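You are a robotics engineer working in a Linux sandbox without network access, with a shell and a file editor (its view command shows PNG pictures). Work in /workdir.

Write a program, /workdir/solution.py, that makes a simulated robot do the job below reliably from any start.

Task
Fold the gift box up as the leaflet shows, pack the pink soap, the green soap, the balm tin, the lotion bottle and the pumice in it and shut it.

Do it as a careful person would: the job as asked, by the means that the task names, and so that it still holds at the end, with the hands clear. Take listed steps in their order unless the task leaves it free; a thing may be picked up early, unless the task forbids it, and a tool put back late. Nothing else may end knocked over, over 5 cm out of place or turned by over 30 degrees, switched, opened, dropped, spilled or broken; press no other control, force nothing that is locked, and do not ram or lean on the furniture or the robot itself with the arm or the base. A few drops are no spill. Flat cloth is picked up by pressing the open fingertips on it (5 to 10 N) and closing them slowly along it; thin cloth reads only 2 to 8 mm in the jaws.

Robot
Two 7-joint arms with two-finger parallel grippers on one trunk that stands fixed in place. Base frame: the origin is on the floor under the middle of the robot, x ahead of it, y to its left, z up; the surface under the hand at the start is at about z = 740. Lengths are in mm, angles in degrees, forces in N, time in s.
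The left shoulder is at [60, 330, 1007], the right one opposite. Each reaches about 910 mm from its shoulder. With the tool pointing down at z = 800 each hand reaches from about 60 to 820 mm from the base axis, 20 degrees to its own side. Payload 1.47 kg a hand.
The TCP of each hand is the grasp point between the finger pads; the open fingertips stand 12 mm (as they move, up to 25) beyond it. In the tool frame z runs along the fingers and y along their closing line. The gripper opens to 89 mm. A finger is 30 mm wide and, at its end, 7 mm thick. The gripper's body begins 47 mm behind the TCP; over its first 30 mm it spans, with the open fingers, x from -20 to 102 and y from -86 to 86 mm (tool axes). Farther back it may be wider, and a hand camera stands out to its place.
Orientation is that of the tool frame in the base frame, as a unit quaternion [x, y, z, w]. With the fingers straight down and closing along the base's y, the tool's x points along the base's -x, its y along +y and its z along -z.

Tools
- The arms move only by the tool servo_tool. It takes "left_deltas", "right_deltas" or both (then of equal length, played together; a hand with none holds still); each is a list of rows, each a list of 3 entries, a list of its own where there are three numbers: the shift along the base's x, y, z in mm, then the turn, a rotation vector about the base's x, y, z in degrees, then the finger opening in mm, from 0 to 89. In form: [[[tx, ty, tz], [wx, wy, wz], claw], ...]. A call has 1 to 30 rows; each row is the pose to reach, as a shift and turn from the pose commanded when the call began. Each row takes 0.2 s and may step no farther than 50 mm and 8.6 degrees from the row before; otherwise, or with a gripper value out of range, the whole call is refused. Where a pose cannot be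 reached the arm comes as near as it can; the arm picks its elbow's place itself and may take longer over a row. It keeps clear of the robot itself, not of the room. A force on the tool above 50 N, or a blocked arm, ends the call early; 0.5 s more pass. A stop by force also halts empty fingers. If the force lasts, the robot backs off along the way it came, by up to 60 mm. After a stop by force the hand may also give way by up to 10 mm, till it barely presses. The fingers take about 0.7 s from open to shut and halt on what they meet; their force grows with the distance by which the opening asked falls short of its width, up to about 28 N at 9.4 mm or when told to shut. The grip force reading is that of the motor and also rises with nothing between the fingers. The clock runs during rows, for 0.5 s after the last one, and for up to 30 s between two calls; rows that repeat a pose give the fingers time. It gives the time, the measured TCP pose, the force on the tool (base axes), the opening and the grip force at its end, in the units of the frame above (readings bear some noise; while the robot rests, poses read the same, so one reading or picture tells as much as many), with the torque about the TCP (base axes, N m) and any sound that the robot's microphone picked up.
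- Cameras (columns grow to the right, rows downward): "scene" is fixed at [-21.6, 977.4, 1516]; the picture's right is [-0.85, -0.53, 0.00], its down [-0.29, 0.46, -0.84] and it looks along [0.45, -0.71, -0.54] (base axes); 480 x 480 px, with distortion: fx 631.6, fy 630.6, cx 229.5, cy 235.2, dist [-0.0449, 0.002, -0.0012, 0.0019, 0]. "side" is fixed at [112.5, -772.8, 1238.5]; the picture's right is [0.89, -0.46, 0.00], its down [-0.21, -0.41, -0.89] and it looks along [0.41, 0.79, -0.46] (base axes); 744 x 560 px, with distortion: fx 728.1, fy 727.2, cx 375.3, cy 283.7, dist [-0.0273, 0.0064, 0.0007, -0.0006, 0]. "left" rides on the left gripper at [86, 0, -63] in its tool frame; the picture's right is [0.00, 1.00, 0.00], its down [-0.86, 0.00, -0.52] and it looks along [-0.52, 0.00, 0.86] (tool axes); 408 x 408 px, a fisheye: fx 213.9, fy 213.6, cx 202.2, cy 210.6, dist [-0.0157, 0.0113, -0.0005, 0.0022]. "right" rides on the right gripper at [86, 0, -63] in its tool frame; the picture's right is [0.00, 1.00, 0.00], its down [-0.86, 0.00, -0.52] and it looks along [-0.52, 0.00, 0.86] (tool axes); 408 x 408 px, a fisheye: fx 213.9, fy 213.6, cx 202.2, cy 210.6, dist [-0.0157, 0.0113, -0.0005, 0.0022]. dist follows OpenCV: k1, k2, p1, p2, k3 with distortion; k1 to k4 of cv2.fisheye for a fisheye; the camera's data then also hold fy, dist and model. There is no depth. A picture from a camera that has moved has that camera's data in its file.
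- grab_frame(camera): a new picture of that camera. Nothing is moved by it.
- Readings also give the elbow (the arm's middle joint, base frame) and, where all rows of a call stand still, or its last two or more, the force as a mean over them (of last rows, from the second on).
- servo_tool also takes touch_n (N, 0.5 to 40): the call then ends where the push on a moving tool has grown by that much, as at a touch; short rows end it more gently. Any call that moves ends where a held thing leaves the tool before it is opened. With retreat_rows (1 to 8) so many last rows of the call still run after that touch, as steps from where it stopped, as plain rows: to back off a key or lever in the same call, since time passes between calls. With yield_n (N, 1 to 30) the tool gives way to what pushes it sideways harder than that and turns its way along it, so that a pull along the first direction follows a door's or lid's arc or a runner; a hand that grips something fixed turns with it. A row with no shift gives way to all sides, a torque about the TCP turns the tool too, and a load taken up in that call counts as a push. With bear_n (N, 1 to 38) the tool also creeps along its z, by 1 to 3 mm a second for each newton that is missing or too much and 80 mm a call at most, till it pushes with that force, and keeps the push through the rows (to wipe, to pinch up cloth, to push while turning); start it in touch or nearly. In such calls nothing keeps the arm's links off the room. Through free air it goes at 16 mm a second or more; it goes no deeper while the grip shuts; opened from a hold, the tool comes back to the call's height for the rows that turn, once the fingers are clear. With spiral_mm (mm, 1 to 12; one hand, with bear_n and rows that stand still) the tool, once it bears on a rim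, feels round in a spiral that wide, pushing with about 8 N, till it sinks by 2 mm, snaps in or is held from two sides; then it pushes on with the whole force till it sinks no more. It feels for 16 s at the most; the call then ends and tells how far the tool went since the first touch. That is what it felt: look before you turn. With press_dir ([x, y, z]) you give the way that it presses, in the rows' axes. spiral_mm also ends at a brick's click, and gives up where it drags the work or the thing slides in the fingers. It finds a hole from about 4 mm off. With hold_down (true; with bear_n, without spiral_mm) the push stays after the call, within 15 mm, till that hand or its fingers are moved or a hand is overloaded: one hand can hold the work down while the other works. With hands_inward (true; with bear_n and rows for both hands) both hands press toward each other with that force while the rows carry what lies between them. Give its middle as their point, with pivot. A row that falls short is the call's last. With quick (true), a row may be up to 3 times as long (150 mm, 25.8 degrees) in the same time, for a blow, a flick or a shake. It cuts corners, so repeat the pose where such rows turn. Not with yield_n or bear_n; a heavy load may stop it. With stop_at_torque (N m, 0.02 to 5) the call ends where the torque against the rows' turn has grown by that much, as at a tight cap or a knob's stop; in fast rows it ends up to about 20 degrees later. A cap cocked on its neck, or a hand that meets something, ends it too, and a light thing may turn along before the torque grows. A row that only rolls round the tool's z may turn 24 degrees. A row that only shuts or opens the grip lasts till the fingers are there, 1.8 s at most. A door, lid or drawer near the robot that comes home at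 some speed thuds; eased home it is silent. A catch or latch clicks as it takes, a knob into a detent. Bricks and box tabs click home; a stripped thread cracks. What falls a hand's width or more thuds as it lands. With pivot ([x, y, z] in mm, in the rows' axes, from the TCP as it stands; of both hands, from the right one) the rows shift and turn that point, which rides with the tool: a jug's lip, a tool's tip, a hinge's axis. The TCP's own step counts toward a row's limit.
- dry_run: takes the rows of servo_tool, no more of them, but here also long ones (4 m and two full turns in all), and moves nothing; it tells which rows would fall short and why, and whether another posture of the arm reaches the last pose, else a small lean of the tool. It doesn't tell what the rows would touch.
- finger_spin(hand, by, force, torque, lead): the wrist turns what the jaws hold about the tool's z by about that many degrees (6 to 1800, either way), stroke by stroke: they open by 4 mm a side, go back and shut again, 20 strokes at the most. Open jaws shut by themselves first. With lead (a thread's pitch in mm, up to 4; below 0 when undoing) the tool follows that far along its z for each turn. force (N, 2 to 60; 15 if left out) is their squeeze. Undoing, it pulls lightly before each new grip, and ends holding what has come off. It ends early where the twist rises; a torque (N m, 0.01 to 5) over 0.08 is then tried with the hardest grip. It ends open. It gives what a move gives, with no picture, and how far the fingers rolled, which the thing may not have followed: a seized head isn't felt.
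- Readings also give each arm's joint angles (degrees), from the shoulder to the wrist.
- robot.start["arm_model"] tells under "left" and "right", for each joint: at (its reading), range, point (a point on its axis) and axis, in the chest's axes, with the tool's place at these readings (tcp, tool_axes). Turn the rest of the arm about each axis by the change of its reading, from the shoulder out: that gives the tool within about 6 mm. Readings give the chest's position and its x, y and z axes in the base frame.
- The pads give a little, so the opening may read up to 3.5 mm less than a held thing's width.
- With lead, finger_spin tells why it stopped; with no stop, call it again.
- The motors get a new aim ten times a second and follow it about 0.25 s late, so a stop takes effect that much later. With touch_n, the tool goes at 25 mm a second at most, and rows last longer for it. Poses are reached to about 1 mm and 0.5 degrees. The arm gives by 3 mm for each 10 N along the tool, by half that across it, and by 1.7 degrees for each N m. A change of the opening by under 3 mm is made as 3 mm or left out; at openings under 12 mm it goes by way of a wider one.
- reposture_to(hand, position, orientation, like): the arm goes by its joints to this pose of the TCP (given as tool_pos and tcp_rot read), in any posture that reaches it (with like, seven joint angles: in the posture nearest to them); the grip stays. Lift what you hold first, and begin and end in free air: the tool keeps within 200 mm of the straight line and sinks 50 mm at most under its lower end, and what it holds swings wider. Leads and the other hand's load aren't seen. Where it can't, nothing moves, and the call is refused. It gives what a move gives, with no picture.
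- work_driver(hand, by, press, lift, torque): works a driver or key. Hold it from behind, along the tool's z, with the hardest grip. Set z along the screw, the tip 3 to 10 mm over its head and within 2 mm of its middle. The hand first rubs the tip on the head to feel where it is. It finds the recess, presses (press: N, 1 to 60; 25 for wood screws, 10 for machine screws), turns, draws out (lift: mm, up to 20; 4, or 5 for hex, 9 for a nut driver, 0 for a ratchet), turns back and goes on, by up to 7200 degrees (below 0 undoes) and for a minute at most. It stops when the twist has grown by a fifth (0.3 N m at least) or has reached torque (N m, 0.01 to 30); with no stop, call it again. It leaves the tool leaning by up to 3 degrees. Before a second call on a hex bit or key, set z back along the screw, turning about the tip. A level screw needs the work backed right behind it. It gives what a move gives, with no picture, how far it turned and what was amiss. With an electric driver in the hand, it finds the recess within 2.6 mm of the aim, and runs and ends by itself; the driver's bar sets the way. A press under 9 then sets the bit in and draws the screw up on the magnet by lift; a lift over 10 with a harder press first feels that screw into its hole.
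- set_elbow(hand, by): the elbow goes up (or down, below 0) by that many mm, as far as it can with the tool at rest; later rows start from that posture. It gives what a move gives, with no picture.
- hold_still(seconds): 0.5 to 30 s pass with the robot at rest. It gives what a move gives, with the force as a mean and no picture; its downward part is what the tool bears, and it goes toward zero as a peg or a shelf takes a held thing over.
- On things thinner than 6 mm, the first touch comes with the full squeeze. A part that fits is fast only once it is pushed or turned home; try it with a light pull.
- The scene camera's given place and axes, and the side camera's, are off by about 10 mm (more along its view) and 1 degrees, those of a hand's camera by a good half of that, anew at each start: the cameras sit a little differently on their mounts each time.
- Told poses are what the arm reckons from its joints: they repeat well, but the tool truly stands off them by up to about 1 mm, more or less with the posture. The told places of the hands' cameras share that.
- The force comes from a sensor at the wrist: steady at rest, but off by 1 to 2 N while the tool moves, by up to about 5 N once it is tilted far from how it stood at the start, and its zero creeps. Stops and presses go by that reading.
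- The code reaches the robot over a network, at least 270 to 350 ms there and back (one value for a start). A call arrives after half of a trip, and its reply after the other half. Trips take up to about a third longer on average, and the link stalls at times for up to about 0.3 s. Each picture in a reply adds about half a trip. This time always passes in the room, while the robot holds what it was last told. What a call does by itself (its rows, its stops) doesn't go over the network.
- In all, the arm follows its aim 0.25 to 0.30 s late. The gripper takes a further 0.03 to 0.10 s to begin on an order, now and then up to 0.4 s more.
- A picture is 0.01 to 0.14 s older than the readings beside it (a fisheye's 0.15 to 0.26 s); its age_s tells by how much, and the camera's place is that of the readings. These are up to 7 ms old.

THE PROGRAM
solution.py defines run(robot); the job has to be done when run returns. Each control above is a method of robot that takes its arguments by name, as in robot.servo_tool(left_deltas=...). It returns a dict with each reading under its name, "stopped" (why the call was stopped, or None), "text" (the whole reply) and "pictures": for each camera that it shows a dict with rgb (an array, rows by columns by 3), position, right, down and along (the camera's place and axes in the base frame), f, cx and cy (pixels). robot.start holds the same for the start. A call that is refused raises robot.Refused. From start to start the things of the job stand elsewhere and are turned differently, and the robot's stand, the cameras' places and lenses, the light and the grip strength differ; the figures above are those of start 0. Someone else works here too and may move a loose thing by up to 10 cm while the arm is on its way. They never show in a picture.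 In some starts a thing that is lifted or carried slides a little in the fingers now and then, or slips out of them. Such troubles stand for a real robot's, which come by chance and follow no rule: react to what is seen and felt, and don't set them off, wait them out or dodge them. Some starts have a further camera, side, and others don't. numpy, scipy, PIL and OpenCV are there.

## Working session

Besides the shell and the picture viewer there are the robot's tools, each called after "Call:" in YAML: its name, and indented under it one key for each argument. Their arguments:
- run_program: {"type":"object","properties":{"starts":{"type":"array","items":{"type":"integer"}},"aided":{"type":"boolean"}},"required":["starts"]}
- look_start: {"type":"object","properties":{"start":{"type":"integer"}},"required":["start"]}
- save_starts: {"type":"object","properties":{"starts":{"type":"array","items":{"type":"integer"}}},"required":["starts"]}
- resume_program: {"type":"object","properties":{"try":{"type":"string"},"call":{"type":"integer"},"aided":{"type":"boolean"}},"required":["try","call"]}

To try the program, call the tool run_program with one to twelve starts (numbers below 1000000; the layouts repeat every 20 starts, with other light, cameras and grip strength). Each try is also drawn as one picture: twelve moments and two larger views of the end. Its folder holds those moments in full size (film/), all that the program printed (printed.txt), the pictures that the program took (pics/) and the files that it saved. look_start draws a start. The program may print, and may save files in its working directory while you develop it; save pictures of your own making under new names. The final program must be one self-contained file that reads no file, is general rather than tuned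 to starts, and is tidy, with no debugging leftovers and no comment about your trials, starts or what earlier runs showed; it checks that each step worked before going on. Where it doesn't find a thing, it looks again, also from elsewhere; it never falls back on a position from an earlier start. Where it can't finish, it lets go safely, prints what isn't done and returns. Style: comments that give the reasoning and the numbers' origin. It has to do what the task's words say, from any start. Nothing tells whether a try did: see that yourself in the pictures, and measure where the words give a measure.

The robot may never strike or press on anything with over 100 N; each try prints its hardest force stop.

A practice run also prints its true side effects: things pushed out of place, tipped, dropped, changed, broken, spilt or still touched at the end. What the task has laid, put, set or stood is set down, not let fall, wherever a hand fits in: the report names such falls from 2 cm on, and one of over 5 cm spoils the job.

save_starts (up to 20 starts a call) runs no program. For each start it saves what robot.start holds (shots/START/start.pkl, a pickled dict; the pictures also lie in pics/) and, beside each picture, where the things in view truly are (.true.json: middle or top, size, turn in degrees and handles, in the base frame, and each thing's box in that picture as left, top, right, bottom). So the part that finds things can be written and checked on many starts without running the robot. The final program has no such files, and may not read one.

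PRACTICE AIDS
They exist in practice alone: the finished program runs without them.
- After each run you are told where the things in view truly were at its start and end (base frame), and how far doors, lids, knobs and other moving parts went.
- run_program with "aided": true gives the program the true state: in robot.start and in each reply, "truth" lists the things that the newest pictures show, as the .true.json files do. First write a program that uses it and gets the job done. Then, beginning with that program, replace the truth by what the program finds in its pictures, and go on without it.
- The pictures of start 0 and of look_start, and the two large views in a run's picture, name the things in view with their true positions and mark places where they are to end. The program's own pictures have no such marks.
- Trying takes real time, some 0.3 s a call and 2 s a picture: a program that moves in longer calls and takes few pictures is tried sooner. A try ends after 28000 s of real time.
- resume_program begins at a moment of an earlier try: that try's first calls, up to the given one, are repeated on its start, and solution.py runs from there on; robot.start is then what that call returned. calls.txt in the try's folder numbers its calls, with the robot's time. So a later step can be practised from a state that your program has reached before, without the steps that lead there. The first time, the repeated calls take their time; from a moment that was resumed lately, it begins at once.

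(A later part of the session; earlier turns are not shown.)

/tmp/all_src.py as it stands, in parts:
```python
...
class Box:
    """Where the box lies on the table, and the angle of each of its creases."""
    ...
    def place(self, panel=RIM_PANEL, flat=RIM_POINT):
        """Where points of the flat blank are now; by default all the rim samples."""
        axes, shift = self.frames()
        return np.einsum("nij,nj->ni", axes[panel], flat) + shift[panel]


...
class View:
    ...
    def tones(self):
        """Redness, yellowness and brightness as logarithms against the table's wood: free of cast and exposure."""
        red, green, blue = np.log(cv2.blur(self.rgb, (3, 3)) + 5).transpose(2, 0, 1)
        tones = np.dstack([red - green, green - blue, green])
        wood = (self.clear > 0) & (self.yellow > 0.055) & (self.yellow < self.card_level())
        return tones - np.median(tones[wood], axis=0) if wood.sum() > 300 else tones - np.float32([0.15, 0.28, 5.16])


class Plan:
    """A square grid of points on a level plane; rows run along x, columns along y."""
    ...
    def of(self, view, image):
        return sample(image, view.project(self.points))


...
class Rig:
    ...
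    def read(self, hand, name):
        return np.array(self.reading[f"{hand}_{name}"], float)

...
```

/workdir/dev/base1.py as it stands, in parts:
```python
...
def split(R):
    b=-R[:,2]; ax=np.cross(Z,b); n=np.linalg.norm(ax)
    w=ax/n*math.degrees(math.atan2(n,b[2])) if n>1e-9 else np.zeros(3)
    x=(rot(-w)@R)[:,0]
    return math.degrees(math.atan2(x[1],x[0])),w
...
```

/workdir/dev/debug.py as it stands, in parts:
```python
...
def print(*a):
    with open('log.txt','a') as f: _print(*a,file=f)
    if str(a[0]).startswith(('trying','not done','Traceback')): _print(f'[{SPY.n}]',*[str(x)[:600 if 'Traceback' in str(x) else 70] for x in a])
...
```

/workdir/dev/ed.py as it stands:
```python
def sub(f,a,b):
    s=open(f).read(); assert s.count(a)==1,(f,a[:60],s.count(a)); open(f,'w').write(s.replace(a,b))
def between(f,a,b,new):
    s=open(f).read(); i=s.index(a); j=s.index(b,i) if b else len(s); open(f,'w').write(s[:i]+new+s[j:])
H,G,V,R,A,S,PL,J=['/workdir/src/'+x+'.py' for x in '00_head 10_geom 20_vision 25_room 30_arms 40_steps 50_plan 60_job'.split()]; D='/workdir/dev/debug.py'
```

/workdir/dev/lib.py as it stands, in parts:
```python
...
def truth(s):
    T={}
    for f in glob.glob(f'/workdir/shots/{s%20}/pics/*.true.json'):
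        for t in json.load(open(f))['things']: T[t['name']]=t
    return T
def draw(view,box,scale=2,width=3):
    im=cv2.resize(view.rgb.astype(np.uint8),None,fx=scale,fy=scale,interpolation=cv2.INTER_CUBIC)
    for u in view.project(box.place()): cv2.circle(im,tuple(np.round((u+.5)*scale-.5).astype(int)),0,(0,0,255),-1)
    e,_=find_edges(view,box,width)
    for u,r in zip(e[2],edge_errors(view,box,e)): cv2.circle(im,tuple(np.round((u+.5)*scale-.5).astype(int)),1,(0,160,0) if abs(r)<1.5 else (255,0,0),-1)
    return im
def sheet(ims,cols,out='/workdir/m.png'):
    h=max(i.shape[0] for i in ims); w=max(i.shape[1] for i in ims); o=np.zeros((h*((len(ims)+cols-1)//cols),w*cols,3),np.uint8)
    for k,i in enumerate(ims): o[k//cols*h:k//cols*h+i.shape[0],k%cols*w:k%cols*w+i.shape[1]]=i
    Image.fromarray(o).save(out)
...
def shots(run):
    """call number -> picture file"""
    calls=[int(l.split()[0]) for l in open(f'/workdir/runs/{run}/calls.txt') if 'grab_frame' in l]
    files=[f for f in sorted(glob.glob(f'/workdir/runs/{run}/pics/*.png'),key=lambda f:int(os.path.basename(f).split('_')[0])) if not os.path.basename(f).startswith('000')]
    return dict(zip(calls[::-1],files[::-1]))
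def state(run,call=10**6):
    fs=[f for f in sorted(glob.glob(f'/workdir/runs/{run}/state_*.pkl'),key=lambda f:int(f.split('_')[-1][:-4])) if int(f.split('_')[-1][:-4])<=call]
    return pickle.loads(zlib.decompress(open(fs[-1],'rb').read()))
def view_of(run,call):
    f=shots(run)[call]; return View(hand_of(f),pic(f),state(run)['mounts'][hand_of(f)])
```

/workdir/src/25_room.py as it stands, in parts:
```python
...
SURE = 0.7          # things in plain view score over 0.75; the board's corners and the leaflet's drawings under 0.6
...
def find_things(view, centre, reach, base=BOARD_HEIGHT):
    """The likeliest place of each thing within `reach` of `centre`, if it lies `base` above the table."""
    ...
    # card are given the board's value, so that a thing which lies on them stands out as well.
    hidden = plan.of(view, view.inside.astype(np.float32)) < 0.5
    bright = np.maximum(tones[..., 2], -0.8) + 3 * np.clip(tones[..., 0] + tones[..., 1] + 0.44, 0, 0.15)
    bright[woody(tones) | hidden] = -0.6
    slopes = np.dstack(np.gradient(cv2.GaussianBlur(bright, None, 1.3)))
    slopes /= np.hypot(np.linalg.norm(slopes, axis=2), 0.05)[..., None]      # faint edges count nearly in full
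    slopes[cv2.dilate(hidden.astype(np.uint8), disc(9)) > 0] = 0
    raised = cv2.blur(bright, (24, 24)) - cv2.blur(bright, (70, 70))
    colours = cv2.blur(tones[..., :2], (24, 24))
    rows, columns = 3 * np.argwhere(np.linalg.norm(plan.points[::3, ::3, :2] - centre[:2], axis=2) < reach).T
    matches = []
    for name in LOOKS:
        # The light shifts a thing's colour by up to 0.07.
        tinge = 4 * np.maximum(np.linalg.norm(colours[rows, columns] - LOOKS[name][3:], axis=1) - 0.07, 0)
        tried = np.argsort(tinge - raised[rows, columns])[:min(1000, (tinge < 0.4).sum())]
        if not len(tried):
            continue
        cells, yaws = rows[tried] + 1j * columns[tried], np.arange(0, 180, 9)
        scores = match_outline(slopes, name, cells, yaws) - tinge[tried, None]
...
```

Call:
run_program:
  starts: [5,7,10,12]
  aided: true

```text
start 5: the program ran to its end; ended at 1256 s after 569 calls; force stops 0; side effects: none; picture: runs/052_start5/film.png
truly, at the start (base frame, mm): gift box middle [371.0, 322.0, 741.0], turned -73.0 degrees; pink soap middle [462.0, -200.0, 759.0], turned 24.0 degrees; gift box inside top [372.0, 322.0, 743.0], turned -73.0 degrees; green soap middle [540.0, -79.0, 759.0], turned 24.0 degrees; balm tin middle [574.0, -156.0, 758.0], turned 24.0 degrees; lotion bottle middle [435.0, -125.0, 759.0], turned 24.0 degrees; pumice middle [407.0, -50.0, 759.0], turned 24.0 degrees; gift box right back ear middle [500.0, 236.0, 741.0], turned to 0.0 degrees (shut 90.0, open 0.0); gift box back wall middle [464.0, 351.0, 741.0], turned to -0.0 degrees (shut 90.0, open 0.0); gift box right side middle [407.0, 206.0, 741.0], turned to 0.0 degrees (shut 90.0, open 0.0); gift box right lid wing middle [589.0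, 275.0, 741.0], turned to 0.0 degrees (shut 90.0, open 0.0); gift box lid middle [553.0, 379.0, 741.0], turned to 0.0 degrees (shut 90.0, open 0.0); gift box front wall middle [277.0, 292.0, 741.0], turned to -0.0 degrees (shut 90.0, open 0.0); gift box right front ear middle [311.0, 177.0, 741.0], turned to -0.0 degrees (shut 90.0, open 0.0); gift box left back ear middle [428.0, 466.0, 741.0], turned to 0.0 degrees (shut 90.0, open 0.0); gift box left side middle [335.0, 437.0, 741.0], turned to 0.0 degrees (shut 90.0, open 0.0)
truly, at the end (base frame, mm): gift box middle [347.0, 216.0, 741.0], turned -87.0 degrees; pink soap middle [317.0, 268.0, 753.0], turned -177.0 degrees; gift box inside top [349.0, 216.0, 743.0], turned -87.0 degrees; green soap middle [322.0, 216.0, 753.0], turned -177.0 degrees; balm tin middle [378.0, 264.0, 752.0], turned 132.0 degrees; lotion bottle middle [383.0, 190.0, 753.0], turned 93.0 degrees; pumice middle [324.0, 157.0, 753.0], turned -177.0 degrees; gift box right lid wing middle [354.0, 123.0, 771.0], turned to 87.6 degrees (shut 90.0, open 0.0); gift box left lid wing middle [343.0, 309.0, 771.0], turned to 87.6 degrees (shut 90.0, open 0.0); gift box right side middle [352.0, 119.0, 766.0], turned to 89.2 degrees (shut 90.0, open 0.0); gift box left side middle [341.0, 313.0, 766.0], turned to 89.2 degrees (shut 90.0, open 0.0); gift box left back ear middle [412.0, 290.0, 766.0], turned to 92.1 degrees (shut 90.0, open 0.0); gift box right back ear middle [421.0, 150.0, 766.0], turned to 91.8 degrees (shut 90.0, open 0.0); gift box lid middle [351.0, 216.0, 789.0], turned to 89.7 degrees (shut 90.0, open 0.0); gift box right front ear middle [280.0, 144.0, 766.0], turned to 89.6 degrees (shut 90.0, open 0.0); gift box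 back wall middle [421.0, 220.0, 766.0], turned to 90.6 degrees (shut 90.0, open 0.0)
truly, parts that move: gift box right back ear turns from 90 (shut) to 0 (open) degrees: 0 at the start, -6.9 to 162.9 on the way, 91.8 at the end; gift box back wall turns from 90 (shut) to 0 (open) degrees: -0 at the start, -0.2 to 90.6 on the way, 90.6 at the end; gift box right side turns from 90 (shut) to 0 (open) degrees: 0 at the start, 0 to 137.8 on the way, 89.2 at the end; gift box right lid wing turns from 90 (shut) to 0 (open) degrees: 0 at the start, 0 to 91.7 on the way, 87.6 at the end; gift box lid turns from 90 (shut) to 0 (open) degrees: 0 at the start, -0.2 to 89.7 on the way, 89.7 at the end; gift box front wall turns from 90 (shut) to 0 (open) degrees: -0 at the start, -0.1 to 90.6 on the way, 89.5 at the end; gift box right front ear turns from 90 (shut) to 0 (open) degrees: -0 at the start, -6.9 to 159.7 on the way, 89.6 at the end; gift box left back ear turns from 90 (shut) to 0 (open) degrees: 0 at the start, -13.5 to 160.3 on the way, 92.1 at the end
[52] trying again: the finger stuck on the edge of the left side
[425] trying again: the pink soap is no longer where it was seen
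[435] trying again: the pink soap is no longer where it was seen

start 7: the program ran to its end; ended at 1175 s after 544 calls; force stops 0; side effects: none; picture: runs/052_start7/film.png
truly, at the start (base frame, mm): gift box middle [484.0, 152.0, 741.0], turned -110.0 degrees; pink soap middle [591.0, -130.0, 759.0], turned 179.0 degrees; gift box inside top [486.0, 152.0, 743.0], turned -110.0 degrees; green soap middle [470.0, -208.0, 759.0], turned 179.0 degrees; balm tin middle [472.0, -123.0, 758.0], turned 179.0 degrees; lotion bottle middle [585.0, -209.0, 759.0], turned 179.0 degrees; pumice middle [579.0, -289.0, 759.0], turned 179.0 degrees; gift box fittings board middle [520.0, -219.0, 744.0], turned 179.0 degrees; gift box front wall middle [392.0, 185.0, 741.0], turned to -0.0 degrees (shut 90.0, open 0.0); gift box right side middle [443.0, 39.0, 741.0], turned to 0.0 degrees (shut 90.0, open 0.0); gift box wall top middle [366.0, 195.0, 741.0], turned to -0.0 degrees (shut 90.0, open 0.0); gift box right front ear middle [349.0, 73.0, 741.0], turned to -0.0 degrees (shut 90.0, open 0.0); gift box inner wall middle [341.0, 204.0, 741.0], turned to -0.0 degrees (shut 90.0, open 0.0); gift box back wall middle [576.0, 119.0, 741.0], turned to -0.0 degrees (shut 90.0, open 0.0); gift box right back ear middle [535.0, 6.0, 741.0], turned to 0.0 degrees (shut 90.0, open 0.0); gift box left side middle [525.0, 266.0, 741.0], turned to 0.0 degrees (shut 90.0, open 0.0)
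truly, at the end (base frame, mm): gift box middle [447.0, 141.0, 741.0], turned -87.0 degrees; pink soap middle [416.0, 198.0, 753.0], turned 4.0 degrees; gift box inside top [449.0, 141.0, 743.0], turned -87.0 degrees; green soap middle [419.0, 143.0, 753.0], turned 4.0 degrees; balm tin middle [480.0, 194.0, 752.0], turned -87.0 degrees; lotion bottle middle [484.0, 103.0, 753.0], turned -86.0 degrees; pumice middle [424.0, 86.0, 753.0], turned 3.0 degrees; gift box right lid wing middle [454.0, 48.0, 771.0], turned to 87.7 degrees (shut 90.0, open 0.0); gift box left lid wing middle [443.0, 233.0, 770.0], turned to 87.7 degrees (shut 90.0, open 0.0); gift box right side middle [453.0, 44.0, 766.0], turned to 89.2 degrees (shut 90.0, open 0.0); gift box left side middle [441.0, 237.0, 766.0], turned to 89.4 degrees (shut 90.0, open 0.0); gift box left back ear middle [513.0, 214.0, 766.0], turned to 91.9 degrees (shut 90.0, open 0.0); gift box right back ear middle [521.0, 75.0, 766.0], turned to 91.7 degrees (shut 90.0, open 0.0); gift box lid middle [451.0, 141.0, 789.0], turned to 90.1 degrees (shut 90.0, open 0.0); gift box right front ear middle [380.0, 69.0, 766.0], turned to 89.6 degrees (shut 90.0, open 0.0); gift box back wall middle [521.0, 145.0, 766.0], turned to 90.6 degrees (shut 90.0, open 0.0)
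truly, parts that move: gift box front wall turns from 90 (shut) to 0 (open) degrees: -0 at the start, -0.1 to 90.7 on the way, 89.5 at the end; gift box right side turns from 90 (shut) to 0 (open) degrees: 0 at the start, 0 to 138.1 on the way, 89.2 at the end; gift box wall top turns from 90 (shut) to 0 (open) degrees: -0 at the start, -0 to 81.4 on the way, 79.6 at the end; gift box right front ear turns from 90 (shut) to 0 (open) degrees: -0 at the start, -7.3 to 155.6 on the way, 89.6 at the end; gift box inner wall turns from 90 (shut) to 0 (open) degrees: -0 at the start, -0 to 125.8 on the way, 99.4 at the end; gift box back wall turns from 90 (shut) to 0 (open) degrees: -0 at the start, -0.3 to 90.6 on the way, 90.6 at the end; gift box right back ear turns from 90 (shut) to 0 (open) degrees: 0 at the start, -7.3 to 159.9 on the way, 91.7 at the end; gift box left side turns from 90 (shut) to 0 (open) degrees: 0 at the start, 0 to 138.3 on the way, 89.4 at the end

start 10: the program ran to its end; ended at 1306 s after 585 calls; force stops 0; side effects: none; picture: runs/052_start10/film.png
truly, at the start (base frame, mm): gift box middle [479.0, 269.0, 741.0], turned -53.0 degrees; pink soap middle [522.0, -214.0, 759.0], turned 21.0 degrees; gift box inside top [481.0, 271.0, 743.0], turned -53.0 degrees; green soap middle [605.0, -96.0, 759.0], turned 21.0 degrees; balm tin middle [636.0, -175.0, 758.0], turned 21.0 degrees; lotion bottle middle [498.0, -137.0, 759.0], turned 21.0 degrees; pumice middle [474.0, -61.0, 759.0], turned 21.0 degrees; gift box front wall middle [401.0, 211.0, 741.0], turned to -0.0 degrees (shut 90.0, open 0.0); gift box wall top middle [379.0, 194.0, 741.0], turned to -0.0 degrees (shut 90.0, open 0.0); gift box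 right side middle [552.0, 173.0, 741.0], turned to 0.0 degrees (shut 90.0, open 0.0); gift box back wall middle [558.0, 328.0, 741.0], turned to -0.0 degrees (shut 90.0, open 0.0); gift box left side middle [407.0, 366.0, 741.0], turned to 0.0 degrees (shut 90.0, open 0.0); gift box inner wall middle [357.0, 178.0, 741.0], turned to -0.0 degrees (shut 90.0, open 0.0); gift box right front ear middle [472.0, 113.0, 741.0], turned to -0.0 degrees (shut 90.0, open 0.0); gift box left front ear middle [327.0, 306.0, 741.0], turned to -0.0 degrees (shut 90.0, open 0.0); gift box right back ear middle [630.0, 232.0, 741.0], turned to 0.0 degrees (shut 90.0, open 0.0)
truly, at the end (base frame, mm): gift box middle [425.0, 182.0, 741.0], turned -87.0 degrees; pink soap middle [394.0, 241.0, 753.0], turned -177.0 degrees; gift box inside top [426.0, 182.0, 743.0], turned -87.0 degrees; green soap middle [398.0, 185.0, 753.0], turned -176.0 degrees; balm tin middle [454.0, 234.0, 752.0], turned 129.0 degrees; lotion bottle middle [460.0, 161.0, 753.0], turned 93.0 degrees; pumice middle [402.0, 129.0, 753.0], turned -177.0 degrees; gift box right lid wing middle [432.0, 89.0, 770.0], turned to 87.7 degrees (shut 90.0, open 0.0); gift box left lid wing middle [421.0, 274.0, 770.0], turned to 87.7 degrees (shut 90.0, open 0.0); gift box right side middle [430.0, 85.0, 766.0], turned to 89.3 degrees (shut 90.0, open 0.0); gift box left side middle [419.0, 278.0, 766.0], turned to 89.3 degrees (shut 90.0, open 0.0); gift box left back ear middle [489.0, 256.0, 766.0], turned to 93.0 degrees (shut 90.0, open 0.0); gift box right back ear middle [498.0, 116.0, 766.0], turned to 91.9 degrees (shut 90.0, open 0.0); gift box lid middle [429.0, 182.0, 788.0], turned to 90.4 degrees (shut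 90.0, open 0.0); gift box right front ear middle [358.0, 110.0, 766.0], turned to 89.6 degrees (shut 90.0, open 0.0); gift box left front ear middle [350.0, 245.0, 766.0], turned to 89.6 degrees (shut 90.0, open 0.0)
truly, parts that move: gift box front wall turns from 90 (shut) to 0 (open) degrees: -0 at the start, -0.2 to 90.7 on the way, 89.6 at the end; gift box wall top turns from 90 (shut) to 0 (open) degrees: -0 at the start, -0 to 79.6 on the way, 77.4 at the end; gift box right side turns from 90 (shut) to 0 (open) degrees: 0 at the start, 0 to 140.1 on the way, 89.3 at the end; gift box back wall turns from 90 (shut) to 0 (open) degrees: -0 at the start, -0.4 to 90.6 on the way, 90.6 at the end; gift box left side turns from 90 (shut) to 0 (open) degrees: 0 at the start, 0 to 138 on the way, 89.3 at the end; gift box inner wall turns from 90 (shut) to 0 (open) degrees: -0 at the start, -0 to 132.3 on the way, 101.6 at the end; gift box right front ear turns from 90 (shut) to 0 (open) degrees: -0 at the start, -11.6 to 153.4 on the way, 89.6 at the end; gift box left front ear turns from 90 (shut) to 0 (open) degrees: -0 at the start, -7.3 to 159.1 on the way, 89.6 at the end
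[442] trying again: the pink soap is no longer where it was seen
[452] trying again: the pink soap is no longer where it was seen

start 12: the program ran to its end; ended at 1398 s after 660 calls; force stops 0; side effects: none; picture: runs/052_start12/film.png
truly, at the start (base frame, mm): gift box middle [462.0, 222.0, 741.0], turned 17.0 degrees; pink soap middle [602.0, -85.0, 759.0], turned -147.0 degrees; gift box inside top [461.0, 224.0, 743.0], turned 17.0 degrees; green soap middle [544.0, -218.0, 759.0], turned -147.0 degrees; balm tin middle [498.0, -146.0, 758.0], turned -147.0 degrees; lotion bottle middle [641.0, -155.0, 759.0], turned -147.0 degrees; pumice middle [680.0, -225.0, 759.0], turned -147.0 degrees; gift box front wall middle [490.0, 128.0, 741.0], turned to -0.0 degrees (shut 90.0, open 0.0); gift box left side middle [346.0, 187.0, 741.0], turned to 0.0 degrees (shut 90.0, open 0.0); gift box left front ear middle [375.0, 92.0, 741.0], turned to -0.0 degrees (shut 90.0, open 0.0); gift box wall top middle [498.0, 102.0, 741.0], turned to -0.0 degrees (shut 90.0, open 0.0); gift box inner wall middle [506.0, 76.0, 741.0], turned to -0.0 degrees (shut 90.0, open 0.0); gift box back wall middle [433.0, 316.0, 741.0], turned to -0.0 degrees (shut 90.0, open 0.0); gift box left back ear middle [318.0, 281.0, 741.0], turned to 0.0 degrees (shut 90.0, open 0.0); gift box right side middle [577.0, 257.0, 741.0], turned to 0.0 degrees (shut 90.0, open 0.0); gift box right front ear middle [606.0, 162.0, 741.0], turned to -0.0 degrees (shut 90.0, open 0.0)
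truly, at the end (base frame, mm): gift box middle [398.0, 158.0, 741.0], turned -86.0 degrees; pink soap middle [367.0, 212.0, 753.0], turned 4.0 degrees; gift box inside top [400.0, 158.0, 743.0], turned -86.0 degrees; green soap middle [368.0, 160.0, 753.0], turned 4.0 degrees; balm tin middle [430.0, 209.0, 752.0], turned -53.0 degrees; lotion bottle middle [434.0, 121.0, 753.0], turned -87.0 degrees; pumice middle [374.0, 105.0, 753.0], turned 3.0 degrees; gift box right lid wing middle [405.0, 66.0, 771.0], turned to 87.7 degrees (shut 90.0, open 0.0); gift box left lid wing middle [394.0, 251.0, 771.0], turned to 87.7 degrees (shut 90.0, open 0.0); gift box right side middle [404.0, 62.0, 766.0], turned to 89.2 degrees (shut 90.0, open 0.0); gift box left side middle [392.0, 255.0, 766.0], turned to 89.2 degrees (shut 90.0, open 0.0); gift box left back ear middle [463.0, 232.0, 766.0], turned to 93.6 degrees (shut 90.0, open 0.0); gift box right back ear middle [471.0, 93.0, 766.0], turned to 93.1 degrees (shut 90.0, open 0.0); gift box lid middle [402.0, 159.0, 789.0], turned to 89.9 degrees (shut 90.0, open 0.0); gift box right front ear middle [331.0, 87.0, 766.0], turned to 89.6 degrees (shut 90.0, open 0.0); gift box back wall middle [472.0, 163.0, 766.0], turned to 90.6 degrees (shut 90.0, open 0.0)
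truly, parts that move: gift box front wall turns from 90 (shut) to 0 (open) degrees: -0 at the start, -0.1 to 90.6 on the way, 89.5 at the end; gift box left side turns from 90 (shut) to 0 (open) degrees: 0 at the start, 0 to 139.3 on the way, 89.2 at the end; gift box left front ear turns from 90 (shut) to 0 (open) degrees: -0 at the start, -9.8 to 159 on the way, 89.6 at the end; gift box wall top turns from 90 (shut) to 0 (open) degrees: -0 at the start, -0 to 83.3 on the way, 81.9 at the end; gift box inner wall turns from 90 (shut) to 0 (open) degrees: -0 at the start, -0 to 121.6 on the way, 97.2 at the end; gift box back wall turns from 90 (shut) to 0 (open) degrees: -0 at the start, -0.2 to 90.6 on the way, 90.6 at the end; gift box left back ear turns from 90 (shut) to 0 (open) degrees: 0 at the start, -9.8 to 162.3 on the way, 93.6 at the end; gift box right side turns from 90 (shut) to 0 (open) degrees: 0 at the start, 0 to 136.5 on the way, 89.2 at the end
```

```bash
cd /workdir; for s in 5 10; do grep -n "found\|trying\|inside" runs/052_start$s/log.txt | cut -c1-170; done; grep -v "^\[[0-9]* [0-9]*s\]        " runs/052_start12/log.txt | cut -c1-200 | grep -v "see1\|jump\|parked"
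```

```text
50:trying again: the finger stuck on the edge of the left side
305:[419 926s]    inside {} {}
308:[422 932s]    found pink soap score 0.96 base 9.0 [ 463.4 -200.3] 24 [ 462. -200.  759.] 24.0
311:trying again: the pink soap is no longer where it was seen
316:[429 948s]    inside {} {}
319:[432 954s]    found pink soap score 0.95 base 9.0 [ 463.4 -200.3] 24 [ 462. -200.  759.] 24.0
322:trying again: the pink soap is no longer where it was seen
327:[439 968s]    inside {} {}
330:[442 975s]    found pink soap score 0.95 base 9.0 [ 462.7 -200.3] 24 [ 462. -200.  759.] 24.0
344:[455 1006s]    inside {'pin': [-55.0, -25.0]} {'pin': ([-56.0, -25.0, 13.0], -90)}
347:[458 1012s]    found green soap score 0.97 base 9.0 [540.  -78.7] 24 [540. -79. 759.] 24.0
362:[473 1045s]    inside {'pin': [-55.0, -25.0], 'gre': [-0.0, -24.0]} {'pin': ([-56.0, -25.0, 13.0], -90), 'gre': ([-1.0, -22.0, 13.0], -90)}
365:[476 1052s]    found balm tin score 0.95 base 9.0 [ 575.1 -156.7] 1 [ 574. -156.  758.] 24.0
382:[492 1084s]    inside {'pin': [-55.0, -25.0], 'gre': [-0.0, -24.0], 'bal': [-47.0, 35.0]} {'pin': ([-56.0, -25.0, 13.0], -90), 'gre': ([-0.0, -23.0, 13.0], -90), 'bal
385:[495 1090s]    found lotion bottle score 0.95 base 9.0 [ 427.4 -128.3] 24 [ 435. -125.  759.] 24.0
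400:[509 1122s]    inside {'lot': [34.0, 34.0], 'pin': [-55.0, -26.0], 'gre': [-1.0, -24.0], 'bal': [-47.0, 34.0]} {'pin': ([-57.0, -25.0, 13.0], -90), 'gre': ([-2.0, -23
403:[512 1128s]    found pumice score 0.95 base 9.0 [407.1 -50.3] 24 [407. -50. 759.] 24.0
418:[527 1161s]    inside {'lot': [34.0, 34.0], 'pin': [-55.0, -26.0], 'gre': [-3.0, -24.0], 'pum': [54.0, -24.0], 'bal': [-48.0, 35.0]} {'pin': ([-57.0, -25.0, 13.0], -9
305:[436 969s]    inside {} {}
308:[439 976s]    found pink soap score 0.96 base 9.0 [ 522.1 -214.9] 21 [ 522. -214.  759.] 21.0
311:trying again: the pink soap is no longer where it was seen
316:[446 990s]    inside {} {}
319:[449 996s]    found pink soap score 0.96 base 9.0 [ 522.1 -214.9] 21 [ 522. -214.  759.] 21.0
322:trying again: the pink soap is no longer where it was seen
327:[456 1010s]    inside {} {}
330:[459 1016s]    found pink soap score 0.96 base 9.0 [ 522.1 -215.6] 21 [ 522. -214.  759.] 21.0
344:[472 1048s]    inside {'pin': [-53.0, -26.0]} {'pin': ([-53.0, -26.0, 13.0], -89)}
347:[475 1055s]    found green soap score 0.96 base 9.0 [605.2 -96.3] 21 [605. -96. 759.] 21.0
362:[490 1088s]    inside {'gre': [-3.0, -24.0], 'pin': [-60.0, -26.0]} {'pin': ([-58.0, -26.0, 13.0], -90), 'gre': ([-1.0, -25.0, 13.0], -90)}
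365:[493 1095s]    found balm tin score 0.96 base 9.0 [ 636.6 -176.6] 30 [ 636. -175.  758.] 21.0
382:[509 1134s]    inside {'gre': [-3.0, -24.0], 'pin': [-60.0, -26.0], 'bal': [-50.0, 34.0]} {'pin': ([-58.0, -26.0, 13.0], -90), 'gre': ([-1.0, -25.0, 13.0], -90), 'bal
385:[512 1140s]    found lotion bottle score 0.96 base 9.0 [ 491.  -140.6] 21 [ 498. -137.  759.] 21.0
400:[526 1171s]    inside {'lot': [32.0, 35.0], 'gre': [-3.0, -24.0], 'pin': [-60.0, -26.0], 'bal': [-50.0, 34.0]} {'pin': ([-59.0, -26.0, 13.0], -90), 'gre': ([-1.0, -25
403:[529 1177s]    found pumice score 0.96 base 9.0 [474.6 -61.2] 21 [474. -61. 759.] 21.0
418:[544 1210s]    inside {'lot': [32.0, 35.0], 'gre': [-3.0, -24.0], 'pum': [53.0, -22.0], 'pin': [-59.0, -26.0], 'bal': [-50.0, 34.0]} {'pin': ([-58.0, -26.0, 13.0], -9
[30 64s] survey box [460.7 224. ] 17.0 err [-0.7  2.3] -0.0 
[30 64s] edge 282.0 {'left': [-0.45, 2.01, -4.41, -0.47, -0.1, 0.11, -0.4], 'right': [5.03, -3.94, -3.85, 0.24, 0.35, 0.15, -0.15]} {'green soap': [543.0, -216.0], 'pink soap': [601.0, -85.0], 'balm t
[30 64s] == group first side
[30 64s]   carry_out
[35 82s]   hold r tip [-29.4   0.7   8.3] F [ 0.9 -0.8 26.2] w 0.0
[38 86s]   step right side left
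[61 139s]   see2 449/450 box [459.5 222.8] 17.1 err [-0.3  0.9] 0.1 rs=25/26
[61 139s]   carry_out
[67 158s]   hold r tip [-28.4   1.7   8.2] F [-0.2 -1.  27.5] w 0.0
[70 163s]   step right side left
[92 214s]   see2 423/427 box [458.  221.3] 17.0 err [-0.6  1.5] -0.0 rs=83/81
[92 214s] == group ['left side', 'left front ear', 'left back ear', 'left side']
[92 214s]   spare -173
[96 237s]    grip 0 l tip [100.    0.4  22.4] F [ 0.2 -0.6 -0.1] w 2.7
[99 248s]    grip 34 l tip [-37.8 -90.2  23.2] F [ 0.1 -0.6  0. ] w 34.0
[108 264s]   see2 512/517 box [439.6 220.5] -85.6 err [-0.5  0.6] 0.4 rs=84/81
[108 264s]   carry_out
[114 279s]   hold r tip [28.   1.4  8.3] F [ 1.5 -1.8 27.9] w 0.0
[117 282s]   step left side left
[134 320s]   step left front ear left
[140 335s]   step left back ear left
[146 350s]   step left side left
[158 369s]   see2 518/523 box [438.9 217.2] -85.6 err [-0.2 -0. ] 0.4 ls=88/83 lfe=80/83 lbe=80/80 rs=84/81
[158 369s] == group ['right front ear', 'right back ear', 'right side']
[158 369s]   spare 30
[158 369s]   carry_out
[164 383s]   hold l tip [-30.6  -0.1   8.1] F [ 0.2 -0.6 23.3] w 0.0
[167 387s]   step right front ear right
[173 403s]   step right back ear right
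[179 418s]   step right side right
[191 438s]   see2 504/509 box [438.3 217.5] -85.6 err [-0.5  0.3] 0.4 ls=87/83 lfe=81/83 lbe=81/80 rs=84/81 rfe=88/84 rbe=88/81
[191 438s] == group ['front wall']
[191 438s]   spare -66
[194 450s]    grip 0 l tip [-98.4   0.   21.8] F [ 0.2 -0.  -0.2] w 2.7
[196 455s]    grip 34 l tip [-90.9  65.9  22.7] F [ 0.   0.  -0.3] w 34.0
[204 466s]   see2 534/536 box [522.2 220. ] -74.9 err [0.1 0.2] 0.1 ls=87/83 lfe=82/83 lbe=81/80 rs=85/81 rfe=87/84 rbe=88/81
[204 466s]   carry_out
[210 480s]   hold l tip [ 0.1 48.9  9.9] F [-0.2 -0.8 28.4] w 0.0
[214 490s]   step front wall right
[214 490s]   step inner wall right
   ~[256]  ['heard: click, click']
[269 597s]   see2 562/574 box [519.9 221.2] -76.4 err [-0.2 -0. ] -0.4 fw=88/89 wt=80/82 iw=98/97 ls=89/89 lfe=90/90 lbe=81/80 rs=90/89 rfe=90/90 rbe=88/81
[269 597s] == group ['flap', 'left wing', 'left back ear']
[269 597s]   spare -63
[272 611s]    grip 0 l tip [-96.3  -0.4  22. ] F [ 0.2 -0.1  0.6] w 2.7
[274 617s]    grip 34 l tip [ -63.6 -113.2   22.5] F [-0.1 -0.3  0.2] w 34.0
[282 628s]   see2 546/557 box [401.2 159.7] -85.6 err [ 0.3 -0.8] 0.4 lbe=81/80 rbe=87/81
[282 628s]   carry_out
[287 640s]   hold r tip [ 38.6 174.4  10.4] F [ 1.7 -1.8 31.3] w 0.0
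[290 645s]   step flap left
[308 682s]   step left wing left
[325 708s]   step left back ear left
[337 732s]   see2 540/560 box [397.7 155.3] -85.3 err [-0.4 -1.3] -0.3 fl=32/27 lbe=96/94 lw=47/45 rbe=87/81
[337 732s]   spare 34
[337 732s]   carry_out
[342 745s]   hold r tip [ 38.2 174.7  10.3] F [ 1.2 -1.7 32.1] w 0.0
[345 749s]   step flap left
[365 790s]   see2 534/549 box [395.4 153.5] -85.7 err [ 0.4 -1.7] 0.3 fl=103/100 lbe=96/94 lw=47/45 rbe=87/81
[365 790s] == group ['right wing', 'right back ear']
[365 790s]   spare 7
[365 790s]   carry_out
[371 805s]   hold l tip [-19.7 190.7   9.3] F [ 0.2 -0.9 29.6] w 0.0
[374 809s]   step right wing right
[392 836s]   step right back ear right
[405 862s]   see2 522/542 box [394.8 153.5] -85.0 err [ 0.4 -1.3] 0.0 fl=103/100 lbe=96/94 lw=47/45 rbe=96/93 rw=47/44
[405 862s] == group ['back wall']
[405 862s]   spare 14
[405 862s]   carry_out
[411 876s]   hold l tip [-30.3 -10.1   7.9] F [ 1.5 -0.4 24. ] w 0.0
[414 881s]   step back wall right
[417 887s]    grip 0 r tip [ 88.8 185.2  17.3] F [-1.7 -1.3  1.6] w 3.2
[431 923s]   see2 550/637 box [393.1 154.1] -85.1 err [-0.2 -1.9] -0.1 bw=40/41 fl=105/100 lbe=96/94 lw=46/45 rbe=96/93 rw=47/52
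[431 923s] == group ['packing']
[431 923s]   spare -1
[434 934s]    grip 0 l tip [-96.8  -0.1  22.6] F [ 0.3 -0.5  0. ] w 2.7
[436 939s]    grip 34 l tip [-100.2   30.8   22.8] F [ 0.5 -0.7 -0.3] w 34.0
[444 950s]   see2 560/646 box [422.2 159.8] -86.0 err [ 0.1 -0.8] 0.0 bw=40/40 fl=105/100 lbe=97/94 lw=46/45 rbe=96/93 rw=51/52
[444 950s]   carry_out
[444 950s]   step packing right
[448 961s]   LOST1 117/159 box [422.2 159.8] -86.0 err [ 0.1 -0.8] 0.0 bw=40/40 fl=105/100 lbe=97/94 lw=46/45 rbe=96/93 rw=51/52
[457 978s]   see2 557/638 box [422.4 159.9] -86.0 err [ 0.  -0.6] 0.0 bw=40/40 fl=105/100 lbe=97/94 lw=46/45 rbe=96/93 rw=52/52
[461 988s]   LOST1 111/157 box [422.4 159.9] -86.0 err [ 0.  -0.6] 0.0 bw=40/40 fl=105/100 lbe=97/94 lw=46/45 rbe=96/93 rw=52/52
[470 1005s]   see2 565/654 box [422.1 159.8] -86.0 err [ 0.2 -0.9] 0.0 bw=40/40 fl=105/100 lbe=97/94 lw=46/45 rbe=96/93 rw=53/52
[470 1005s]    inside {} {}
[474 1013s]    found pink soap score 0.97 base 9.0 [601.9 -84.7] 33 [602. -85. 759.] -147.0
[479 1024s]    grip 28 r tip [255.6 162.3  10.2] F [ 1.2 -0.7  0.8] w 38.1
[485 1041s]    grip 44 r tip [-55.1 -25.5   4.9] F [ 1.1 -0.5  0.3] w 44.0
[489 1047s]   LOST1 120/157 box [422.1 159.8] -86.0 err [ 1.2 -1. ] 0.0 bw=40/40 fl=105/100 lbe=97/94 lw=46/45 rbe=96/93 rw=53/52
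[498 1063s]   see2 564/650 box [421.7 160.6] -86.2 err [ 0.3 -1.3] -0.2 bw=40/40 fl=105/100 lbe=98/94 lw=46/45 rbe=96/93 rw=53/52
[502 1074s]   LOST1 113/157 box [421.7 160.6] -86.2 err [ 0.3 -1.3] -0.2 bw=40/40 fl=105/100 lbe=98/94 lw=46/45 rbe=96/93 rw=53/52
[511 1091s]   see2 561/642 box [421.7 160.5] -86.2 err [ 0.4 -1.3] -0.2 bw=40/40 fl=105/100 lbe=98/94 lw=46/45 rbe=96/93 rw=53/52
[511 1091s]    inside {'pin': [-55.0, -25.0]} {'pin': ([-55.0, -24.0, 13.0], 90)}
[514 1097s]    found green soap score 0.97 base 9.0 [ 543.5 -216.7] 33 [ 544. -218.  759.] -147.0
[519 1107s]    grip 28 r tip [384.3  96.1  10. ] F [ 1.4 -0.2  1. ] w 38.1
[525 1124s]    grip 44 r tip [ -0.2 -26.4   4.7] F [ 1.5 -0.8  0.5] w 44.0
[529 1128s]   LOST1 109/157 box [421.7 160.5] -86.2 err [ 0.4 -1.3] -0.2 bw=40/40 fl=105/100 lbe=98/94 lw=46/45 rbe=96/93 rw=53/52
[538 1144s]   see2 569/645 box [421.6 160.7] -86.2 err [ 0.2 -1.4] -0.2 bw=40/40 fl=105/100 lbe=98/94 lw=46/45 rbe=96/93 rw=53/52
[542 1155s]   LOST1 118/158 box [421.6 160.7] -86.2 err [ 0.2 -1.4] -0.2 bw=40/40 fl=105/100 lbe=98/94 lw=46/45 rbe=96/93 rw=53/52
[551 1172s]   see2 558/641 box [421.6 160.6] -86.2 err [ 0.3 -1.4] -0.2 bw=40/40 fl=105/100 lbe=98/94 lw=46/45 rbe=96/93 rw=53/52
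[551 1172s]    inside {'pin': [-55.0, -25.0], 'gre': [-1.0, -28.0]} {'pin': ([-55.0, -24.0, 13.0], 90), 'gre': ([-0.0, -27.0, 13.0], 90)}
[555 1180s]    found balm tin score 0.96 base 9.0 [ 497.8 -144.9] -8 [ 498. -146.  758.] -147.0
[560 1190s]    grip 34 r tip [309.3  56.    9.2] F [ 1.1 -1.3  3.1] w 42.3
[566 1206s]    grip 50 r tip [-48.3  34.5   4.3] F [ 1.5 -0.4  0.4] w 50.3
[571 1213s]   LOST1 111/157 box [421.6 160.6] -86.2 err [ 0.3 -1.4] -0.2 bw=40/40 fl=105/100 lbe=98/94 lw=46/45 rbe=96/93 rw=53/52
[580 1230s]   see2 561/643 box [421.6 160.6] -86.1 err [ 0.3 -1.5] -0.1 bw=40/40 fl=105/100 lbe=98/94 lw=46/45 rbe=96/93 rw=53/52
[584 1241s]    inside {'pin': [-51.0, -26.0], 'bal': [-45.0, 35.0], 'gre': [3.0, -29.0]} {'pin': ([-52.0, -25.0, 13.0], 90), 'gre': ([2.0, -27.0, 13.0], 90), 'bal': ([-46.0, 36.0, 12.0], 33)}
[587 1248s]    found lotion bottle score 0.97 base 9.0 [ 647.8 -150.2] 33 [ 641. -155.  759.] -147.0
[592 1257s]    grip 22 r tip [327.9 206.   10.5] F [ 1.4 -0.8  0.4] w 32.0
[597 1271s]    grip 38 r tip [34.4 35.2  4.8] F [ 1.3 -0.3  0.2] w 38.1
[601 1277s]    inside {'lot': [34.0, 34.0], 'pin': [-51.0, -26.0], 'bal': [-45.0, 35.0], 'gre': [3.0, -29.0]} {'pin': ([-52.0, -25.0, 13.0], 90), 'gre': ([2.0, -27.0, 13.0], 90), 'bal': ([-46.0, 36.0,
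[604 1283s]    found pumice score 0.96 base 9.0 [ 679.9 -224.3] 33 [ 680. -225.  759.] -147.0
[609 1292s]    grip 27 r tip [403.6 233.5  10.9] F [ 1.8 -0.8  0.5] w 38.1
[615 1309s]    grip 43 r tip [ 54.4 -24.3   4.8] F [ 1.5 -0.8  0.3] w 42.3
[619 1314s]    inside {'pin': [-51.0, -26.0], 'lot': [34.0, 34.0], 'bal': [-45.0, 35.0], 'gre': [-0.0, -28.0], 'pum': [54.0, -24.0]} {'pin': ([-52.0, -25.0, 13.0], 90), 'gre': ([0.0, -28.0, 13.0], 90)
[628 1330s]   see2 531/631 box [421.6 160.7] -86.1 err [ 0.2 -1.4] -0.1 bw=40/40 fl=104/100 lbe=98/94 lw=47/45 rbe=96/93 rw=53/52
[628 1330s] == group ['lid']
[628 1330s]   spare 29
[628 1330s]   carry_out
[628 1330s]   step lid right
[649 1377s]   see2 495/502 box [396.7 158.2] -86.5 err [-0.2 -1.3] -0.5 bw=90/91 li=56/55 fl=105/100 lbe=98/94 lw=88/87 rbe=96/93 rw=88/86
[660 1398s]   see2 474/492 box [396.7 158.1] -86.5 err [-0.2 -1.3] -0.5 bw=89/91 li=90/90 fl=105/97 lbe=98/94 lw=88/88 rbe=96/93 rw=88/88
[660 1398s] end
```

```bash
cd /workdir; cat > /tmp/t.py <<'EOF'
exec(open('/workdir/dev/lib.py').read())
ims=[]; SURE=.1
for run,n,files in (('052_start5','pink soap',[422,425,435]),('052_start10','pink soap',[439,442,452])):
    for f in files:
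        v=view_of(run,f)
        T=truth(int(run.split('start')[1]))[n]; c=np.array(T['centre'])
        print(run,f,[(t.name,round(t.score,2),t.place[:2].round(),round(t.yaw)) for t in find_things(v,c,40).values()],c)
        pl=Plan(c,100,0.5,27); ims.append(pl.of(v,v.rgb).astype(np.uint8)); print(Plan(c,10,1,27).of(v,v.tones()).mean((0,1)))
sheet(ims,3)
EOF
python3 /tmp/t.py
```

```text
052_start5 422 [('pink soap', np.float64(0.96), array([ 463., -201.]), 24), ('lotion bottle', np.float64(0.36), array([ 485., -216.]), 114), ('pumice', np.float64(0.26), array([ 429., -219.]), 111), ('balm tin', np.float64(0.17), array([ 464., -167.]), 2)] [ 462. -200.  759.]
[ 0.06 -0.25 -0.09]
052_start5 425 [('pink soap', np.float64(0.61), array([ 463., -201.]), 24), ('lotion bottle', np.float64(0.41), array([ 431., -186.]), 114), ('pumice', np.float64(0.32), array([ 464., -232.]), 12)] [ 462. -200.  759.]
[ 0.2  -0.24 -0.6 ]
052_start5 435 [('pink soap', np.float64(0.59), array([ 463., -201.]), 24), ('lotion bottle', np.float64(0.4), array([ 451., -232.]), 115), ('pumice', np.float64(0.34), array([ 442., -178.]), 16)] [ 462. -200.  759.]
[ 0.2  -0.25 -0.61]
052_start10 439 [('pink soap', np.float64(0.96), array([ 522., -215.]), 21), ('lotion bottle', np.float64(0.42), array([ 543., -231.]), 114), ('pumice', np.float64(0.36), array([ 497., -224.]), 17)] [ 522. -214.  759.]
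[ 0.02 -0.23  0.03]
052_start10 442 [('pink soap', np.float64(0.68), array([ 520., -217.]), 21), ('lotion bottle', np.float64(0.47), array([ 505., -242.]), 111), ('pumice', np.float64(0.35), array([ 491., -201.]), 106)] [ 522. -214.  759.]
[ 0.18 -0.22 -0.55]
052_start10 452 [('pink soap', np.float64(0.67), array([ 520., -217.]), 21), ('lotion bottle', np.float64(0.48), array([ 505., -243.]), 110), ('pumice', np.float64(0.33), array([ 491., -201.]), 106)] [ 522. -214.  759.]
[ 0.18 -0.22 -0.57]
```

View /workdir/m.png

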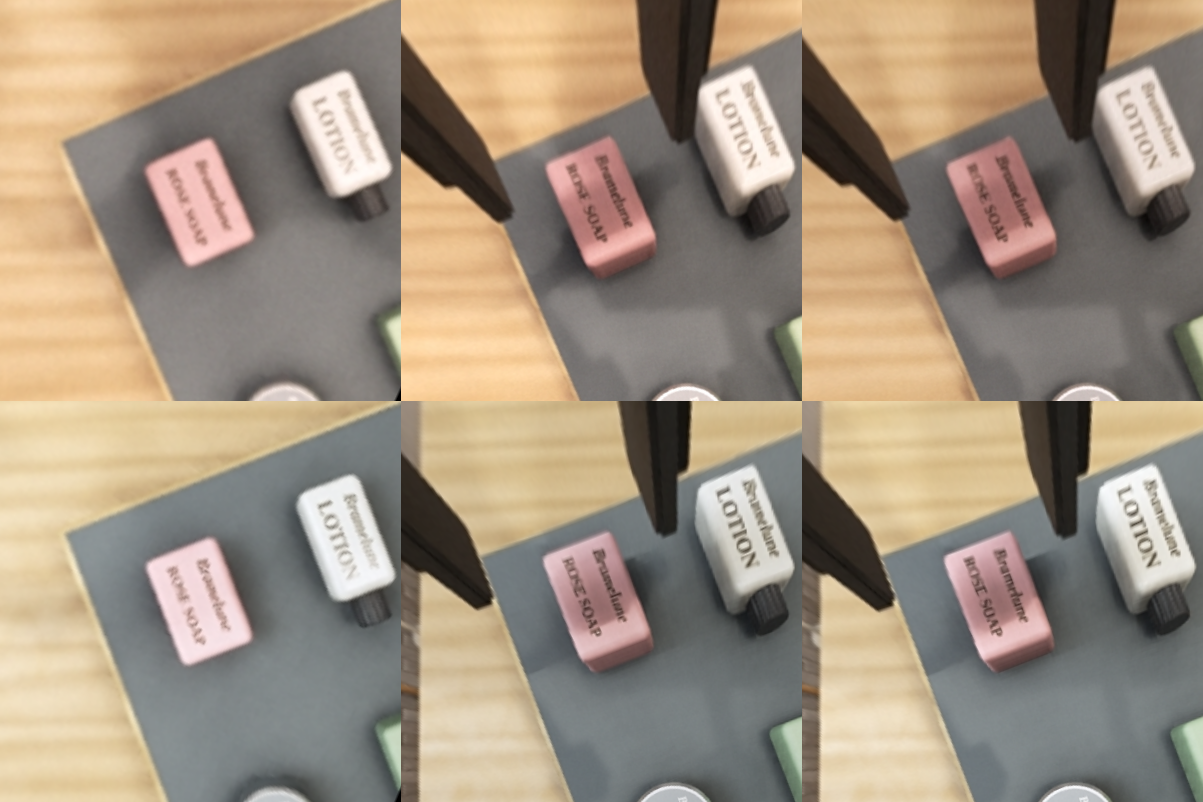

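```bash
cd /workdir; cat > /tmp/e.py <<'EOF'
exec(open('/workdir/dev/ed.py').read())
sub(R,'''    colours = cv2.blur(tones[..., :2], (24, 24))
''','''    colours = cv2.blur(tones[..., :2], (24, 24))
    colours[..., 0] = np.clip(colours[..., 0], -0.28, 0.06)      # in a shadow, the soaps' colours deepen
''')
EOF
python3 /tmp/e.py; cat > /tmp/t.py <<'EOF'
exec(open('/workdir/dev/lib.py').read())
run='052_start12'; st=state(run,470); box=Box(*st['box']); print(box.folds)
ims=[]
for c in (448,453,457):
    c=min(shots(run),key=lambda k:abs(k-c)); v=view_of(run,c); ims.append(draw(v,box)); 
sheet(ims,3)
EOF
python3 /tmp/t.py; awk '/^\[38 /,/^\[61 /' runs/052_start12/log.txt | cut -c1-150;  awk '/^\[290 /,/^\[308 /' runs/052_start12/log.txt | cut -c1-150; awk '/^\[414 /,/^\[431 /' runs/052_start12/log.txt | cut -c1-170
```

```text
{'floor': 0.0, 'front wall': 89.5, 'wall top': 80.5, 'inner wall': 98.5, 'back wall': np.float64(40.41160846199063), 'lid': 0.0, 'flap': np.float64(105.17462666252247), 'left side': 89, 'left front ear': 89.6, 'left back ear': np.float64(96.6195255335299), 'left wing': np.float64(45.853436282454005), 'right side': 89, 'right front ear': 89.6, 'right back ear': np.float64(96.0567579254723), 'right wing': np.float64(50.51351315381318)}
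[38 86s]   see1 192/192 box [461.2 225.1] 16.9 err [-0.5  1.3] -0.1 
[38 86s]   step right side left
[39 89s]        l tip [165.9   0.4   8.6] F [-0.1 -0.4 -0.3] w 0.0  
[40 91s]        l tip [165.5  -0.1   1.1] F [ 0.1 -0.3 -0.1] w 0.0 ['touch_n'] 
[41 92s]        l tip [160.    1.    1.8] F [ 6.9 -0.7 -0.2] w 0.0  
[42 94s]        l tip [160.    0.9   3.3] F [10.7 -1.5 -0.8] w 0.0  rs=3
[43 95s]        l tip [159.6   1.    6. ] F [ 9.9 -0.3 -1.2] w 0.0  rs=6
[44 97s]        l tip [158.5   1.7  10.7] F [10.5 -0.6 -1.4] w 0.0  rs=12
[45 98s]        l tip [156.    2.   18.5] F [12.   0.1 -0.5] w 0.0  rs=21
[46 100s]        l tip [150.4   2.   29.2] F [10.7  0.2  2.2] w 0.0  rs=36
[47 101s]        l tip [141.    2.   39.9] F [8.7 0.8 4.8] w 0.0  rs=53
[48 103s]        l tip [124.3   1.   42.9] F [ 0.  -0.2 -0.1] w 0.0  rs=26
[49 104s]        l tip [113.    0.3  35.9] F [-0.1 -0.5 -0.1] w 0.0 ['touch_n'] rs=26
[50 106s]        l tip [84.8  0.5 22.2] F [-0.  -0.4 -0.1] w 0.0  rs=26
[52 121s]        l tip [167.1   0.6  34.1] F [ 0.1 -0.3 -0.2] w 0.0  rs=26
[61 139s]   see2 449/450 box [459.5 222.8] 17.1 err [-0.3  0.9] 0.1 rs=25/26
[290 645s]   see1 118/120 box [403.5 160.9] -85.5 err [ 0.1 -0.5] 0.5 lbe=81/80 rbe=87/81
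[290 645s]   step flap left
[291 647s]        l tip [ -0.4 322.2   9. ] F [ 0.3 -0.2  0.3] w 0.0  lbe=80 rbe=81
[292 650s]        l tip [ -0.  322.4   1. ] F [0.2 0.3 1.2] w 0.0 ['touch_n'] lbe=80 rbe=81
[293 652s]        l tip [ -0.1 315.5   2.7] F [2.  8.6 0.3] w 0.0  lbe=80 rbe=81 fl=2
[294 653s]        l tip [ -1.3 314.9   3.1] F [ 1.3 10.5 -0.4] w 0.0  lbe=80 rbe=81 fl=3
[295 654s]        l tip [ -1.8 314.5   3.6] F [ 0.6 11.6 -0.5] w 0.0  lbe=80 rbe=81 fl=3
[296 655s]        l tip [ -2.6 314.1   5.2] F [ 0.3 11.3 -0.9] w 0.0  lbe=80 rbe=81 fl=6
[297 657s]        l tip [ -2.7 313.1   9.1] F [ 0.4 11.6 -1.4] w 0.0  lbe=80 rbe=81 fl=12
[298 658s]        l tip [ -3.8 310.4  16.2] F [-0.6 12.  -0.2] w 0.0  lbe=80 rbe=81 fl=22
[299 660s]        l tip [ -3.6 305.   26.5] F [-1.1 10.9  3.4] w 0.0  lbe=80 rbe=81 fl=38
[300 661s]        l tip [ -3.2 296.4  35. ] F [-1.5  7.8  5.1] w 0.0  lbe=80 rbe=81 fl=56
[301 662s]        l tip [ -0.9 281.8  35.6] F [ 0.2 -0.1 -0.4] w 0.0  lbe=80 rbe=81 fl=27
[302 664s]        l tip [  0.1 276.8  29.8] F [ 0.3 -0.2  0.2] w 0.0 ['touch_n'] lbe=80 rbe=81 fl=27
[303 667s]        l tip [  0.1 246.8   6.4] F [ 0.3 -0.3  0.2] w 0.0  lbe=80 rbe=81 fl=27
[305 677s]        l tip [  0.5 322.   28.3] F [ 0.3 -0.5  0.1] w 0.0  lbe=80 rbe=81 fl=27
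[306 681s]        l tip [-152.8  205.2  114.1] F [ 0.3 -0.4  0.1] w 0.0  lbe=80 rbe=81 fl=27
[307 682s]        l tip [-152.7  204.7  114.9] F [ 0.3 -0.2  0.2] w 0.0  lbe=80 rbe=81 fl=27
[308 682s]   see1 149/176 box [402.2 157.8] -84.3 err [0.2 0.2] -0.3 fl=99/27 lbe=81/80 rbe=87/81
[414 881s]   see1 210/270 box [395.4 152.9] -85.3 err [ 1.  -0.7] -0.3 fl=102/100 lbe=96/94 lw=47/45 rbe=96/93 rw=46/44
[414 881s]   step back wall right
[415 884s]        r tip [ 99.8 186.4  16. ] F [ 0.8 -0.9  0.2] w 70.4  lbe=94 lw=45 rbe=93 rw=44 fl=100
[416 886s]        r tip [ 88.8 185.2  17.3] F [-1.6 -1.1  1.5] w 3.2  lbe=94 lw=45 rbe=93 rw=89 fl=100
[417 887s]        r tip [ 88.8 185.2  17.3] F [-1.7 -1.3  1.6] w 3.2  lbe=94 lw=45 rbe=93 rw=89 fl=100
[417 887s]    grip 0 r tip [ 88.8 185.2  17.3] F [-1.7 -1.3  1.6] w 3.2
[418 892s]        r tip [ 92.2  63.2 112.7] F [ 1.8  1.2 -6. ] w 3.2  bw=84 lbe=94 lw=45 rbe=93 rw=89 fl=100
[420 904s]        r tip [ 91.  142.2  90.2] F [ 0.2 -3.6 -2.7] w 3.2  bw=85 lbe=94 lw=45 rbe=93 rw=90 fl=100
[421 906s]        r tip [ 99.6 140.9  92.7] F [ 0.6 -0.5  0.2] w 70.0  bw=85 lbe=94 lw=45 rbe=93 rw=52 fl=100
[422 908s]        r tip [100.2  99.2 148.7] F [ 0.8 -0.4  0.3] w 70.0  bw=41 lbe=94 lw=45 rbe=93 rw=52 fl=100
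[430 920s]   jump left 0 off 139
[431 923s]   see2 550/637 box [393.1 154.1] -85.1 err [-0.2 -1.9] -0.1 bw=40/41 fl=105/100 lbe=96/94 lw=46/45 rbe=96/93 rw=47/52
```

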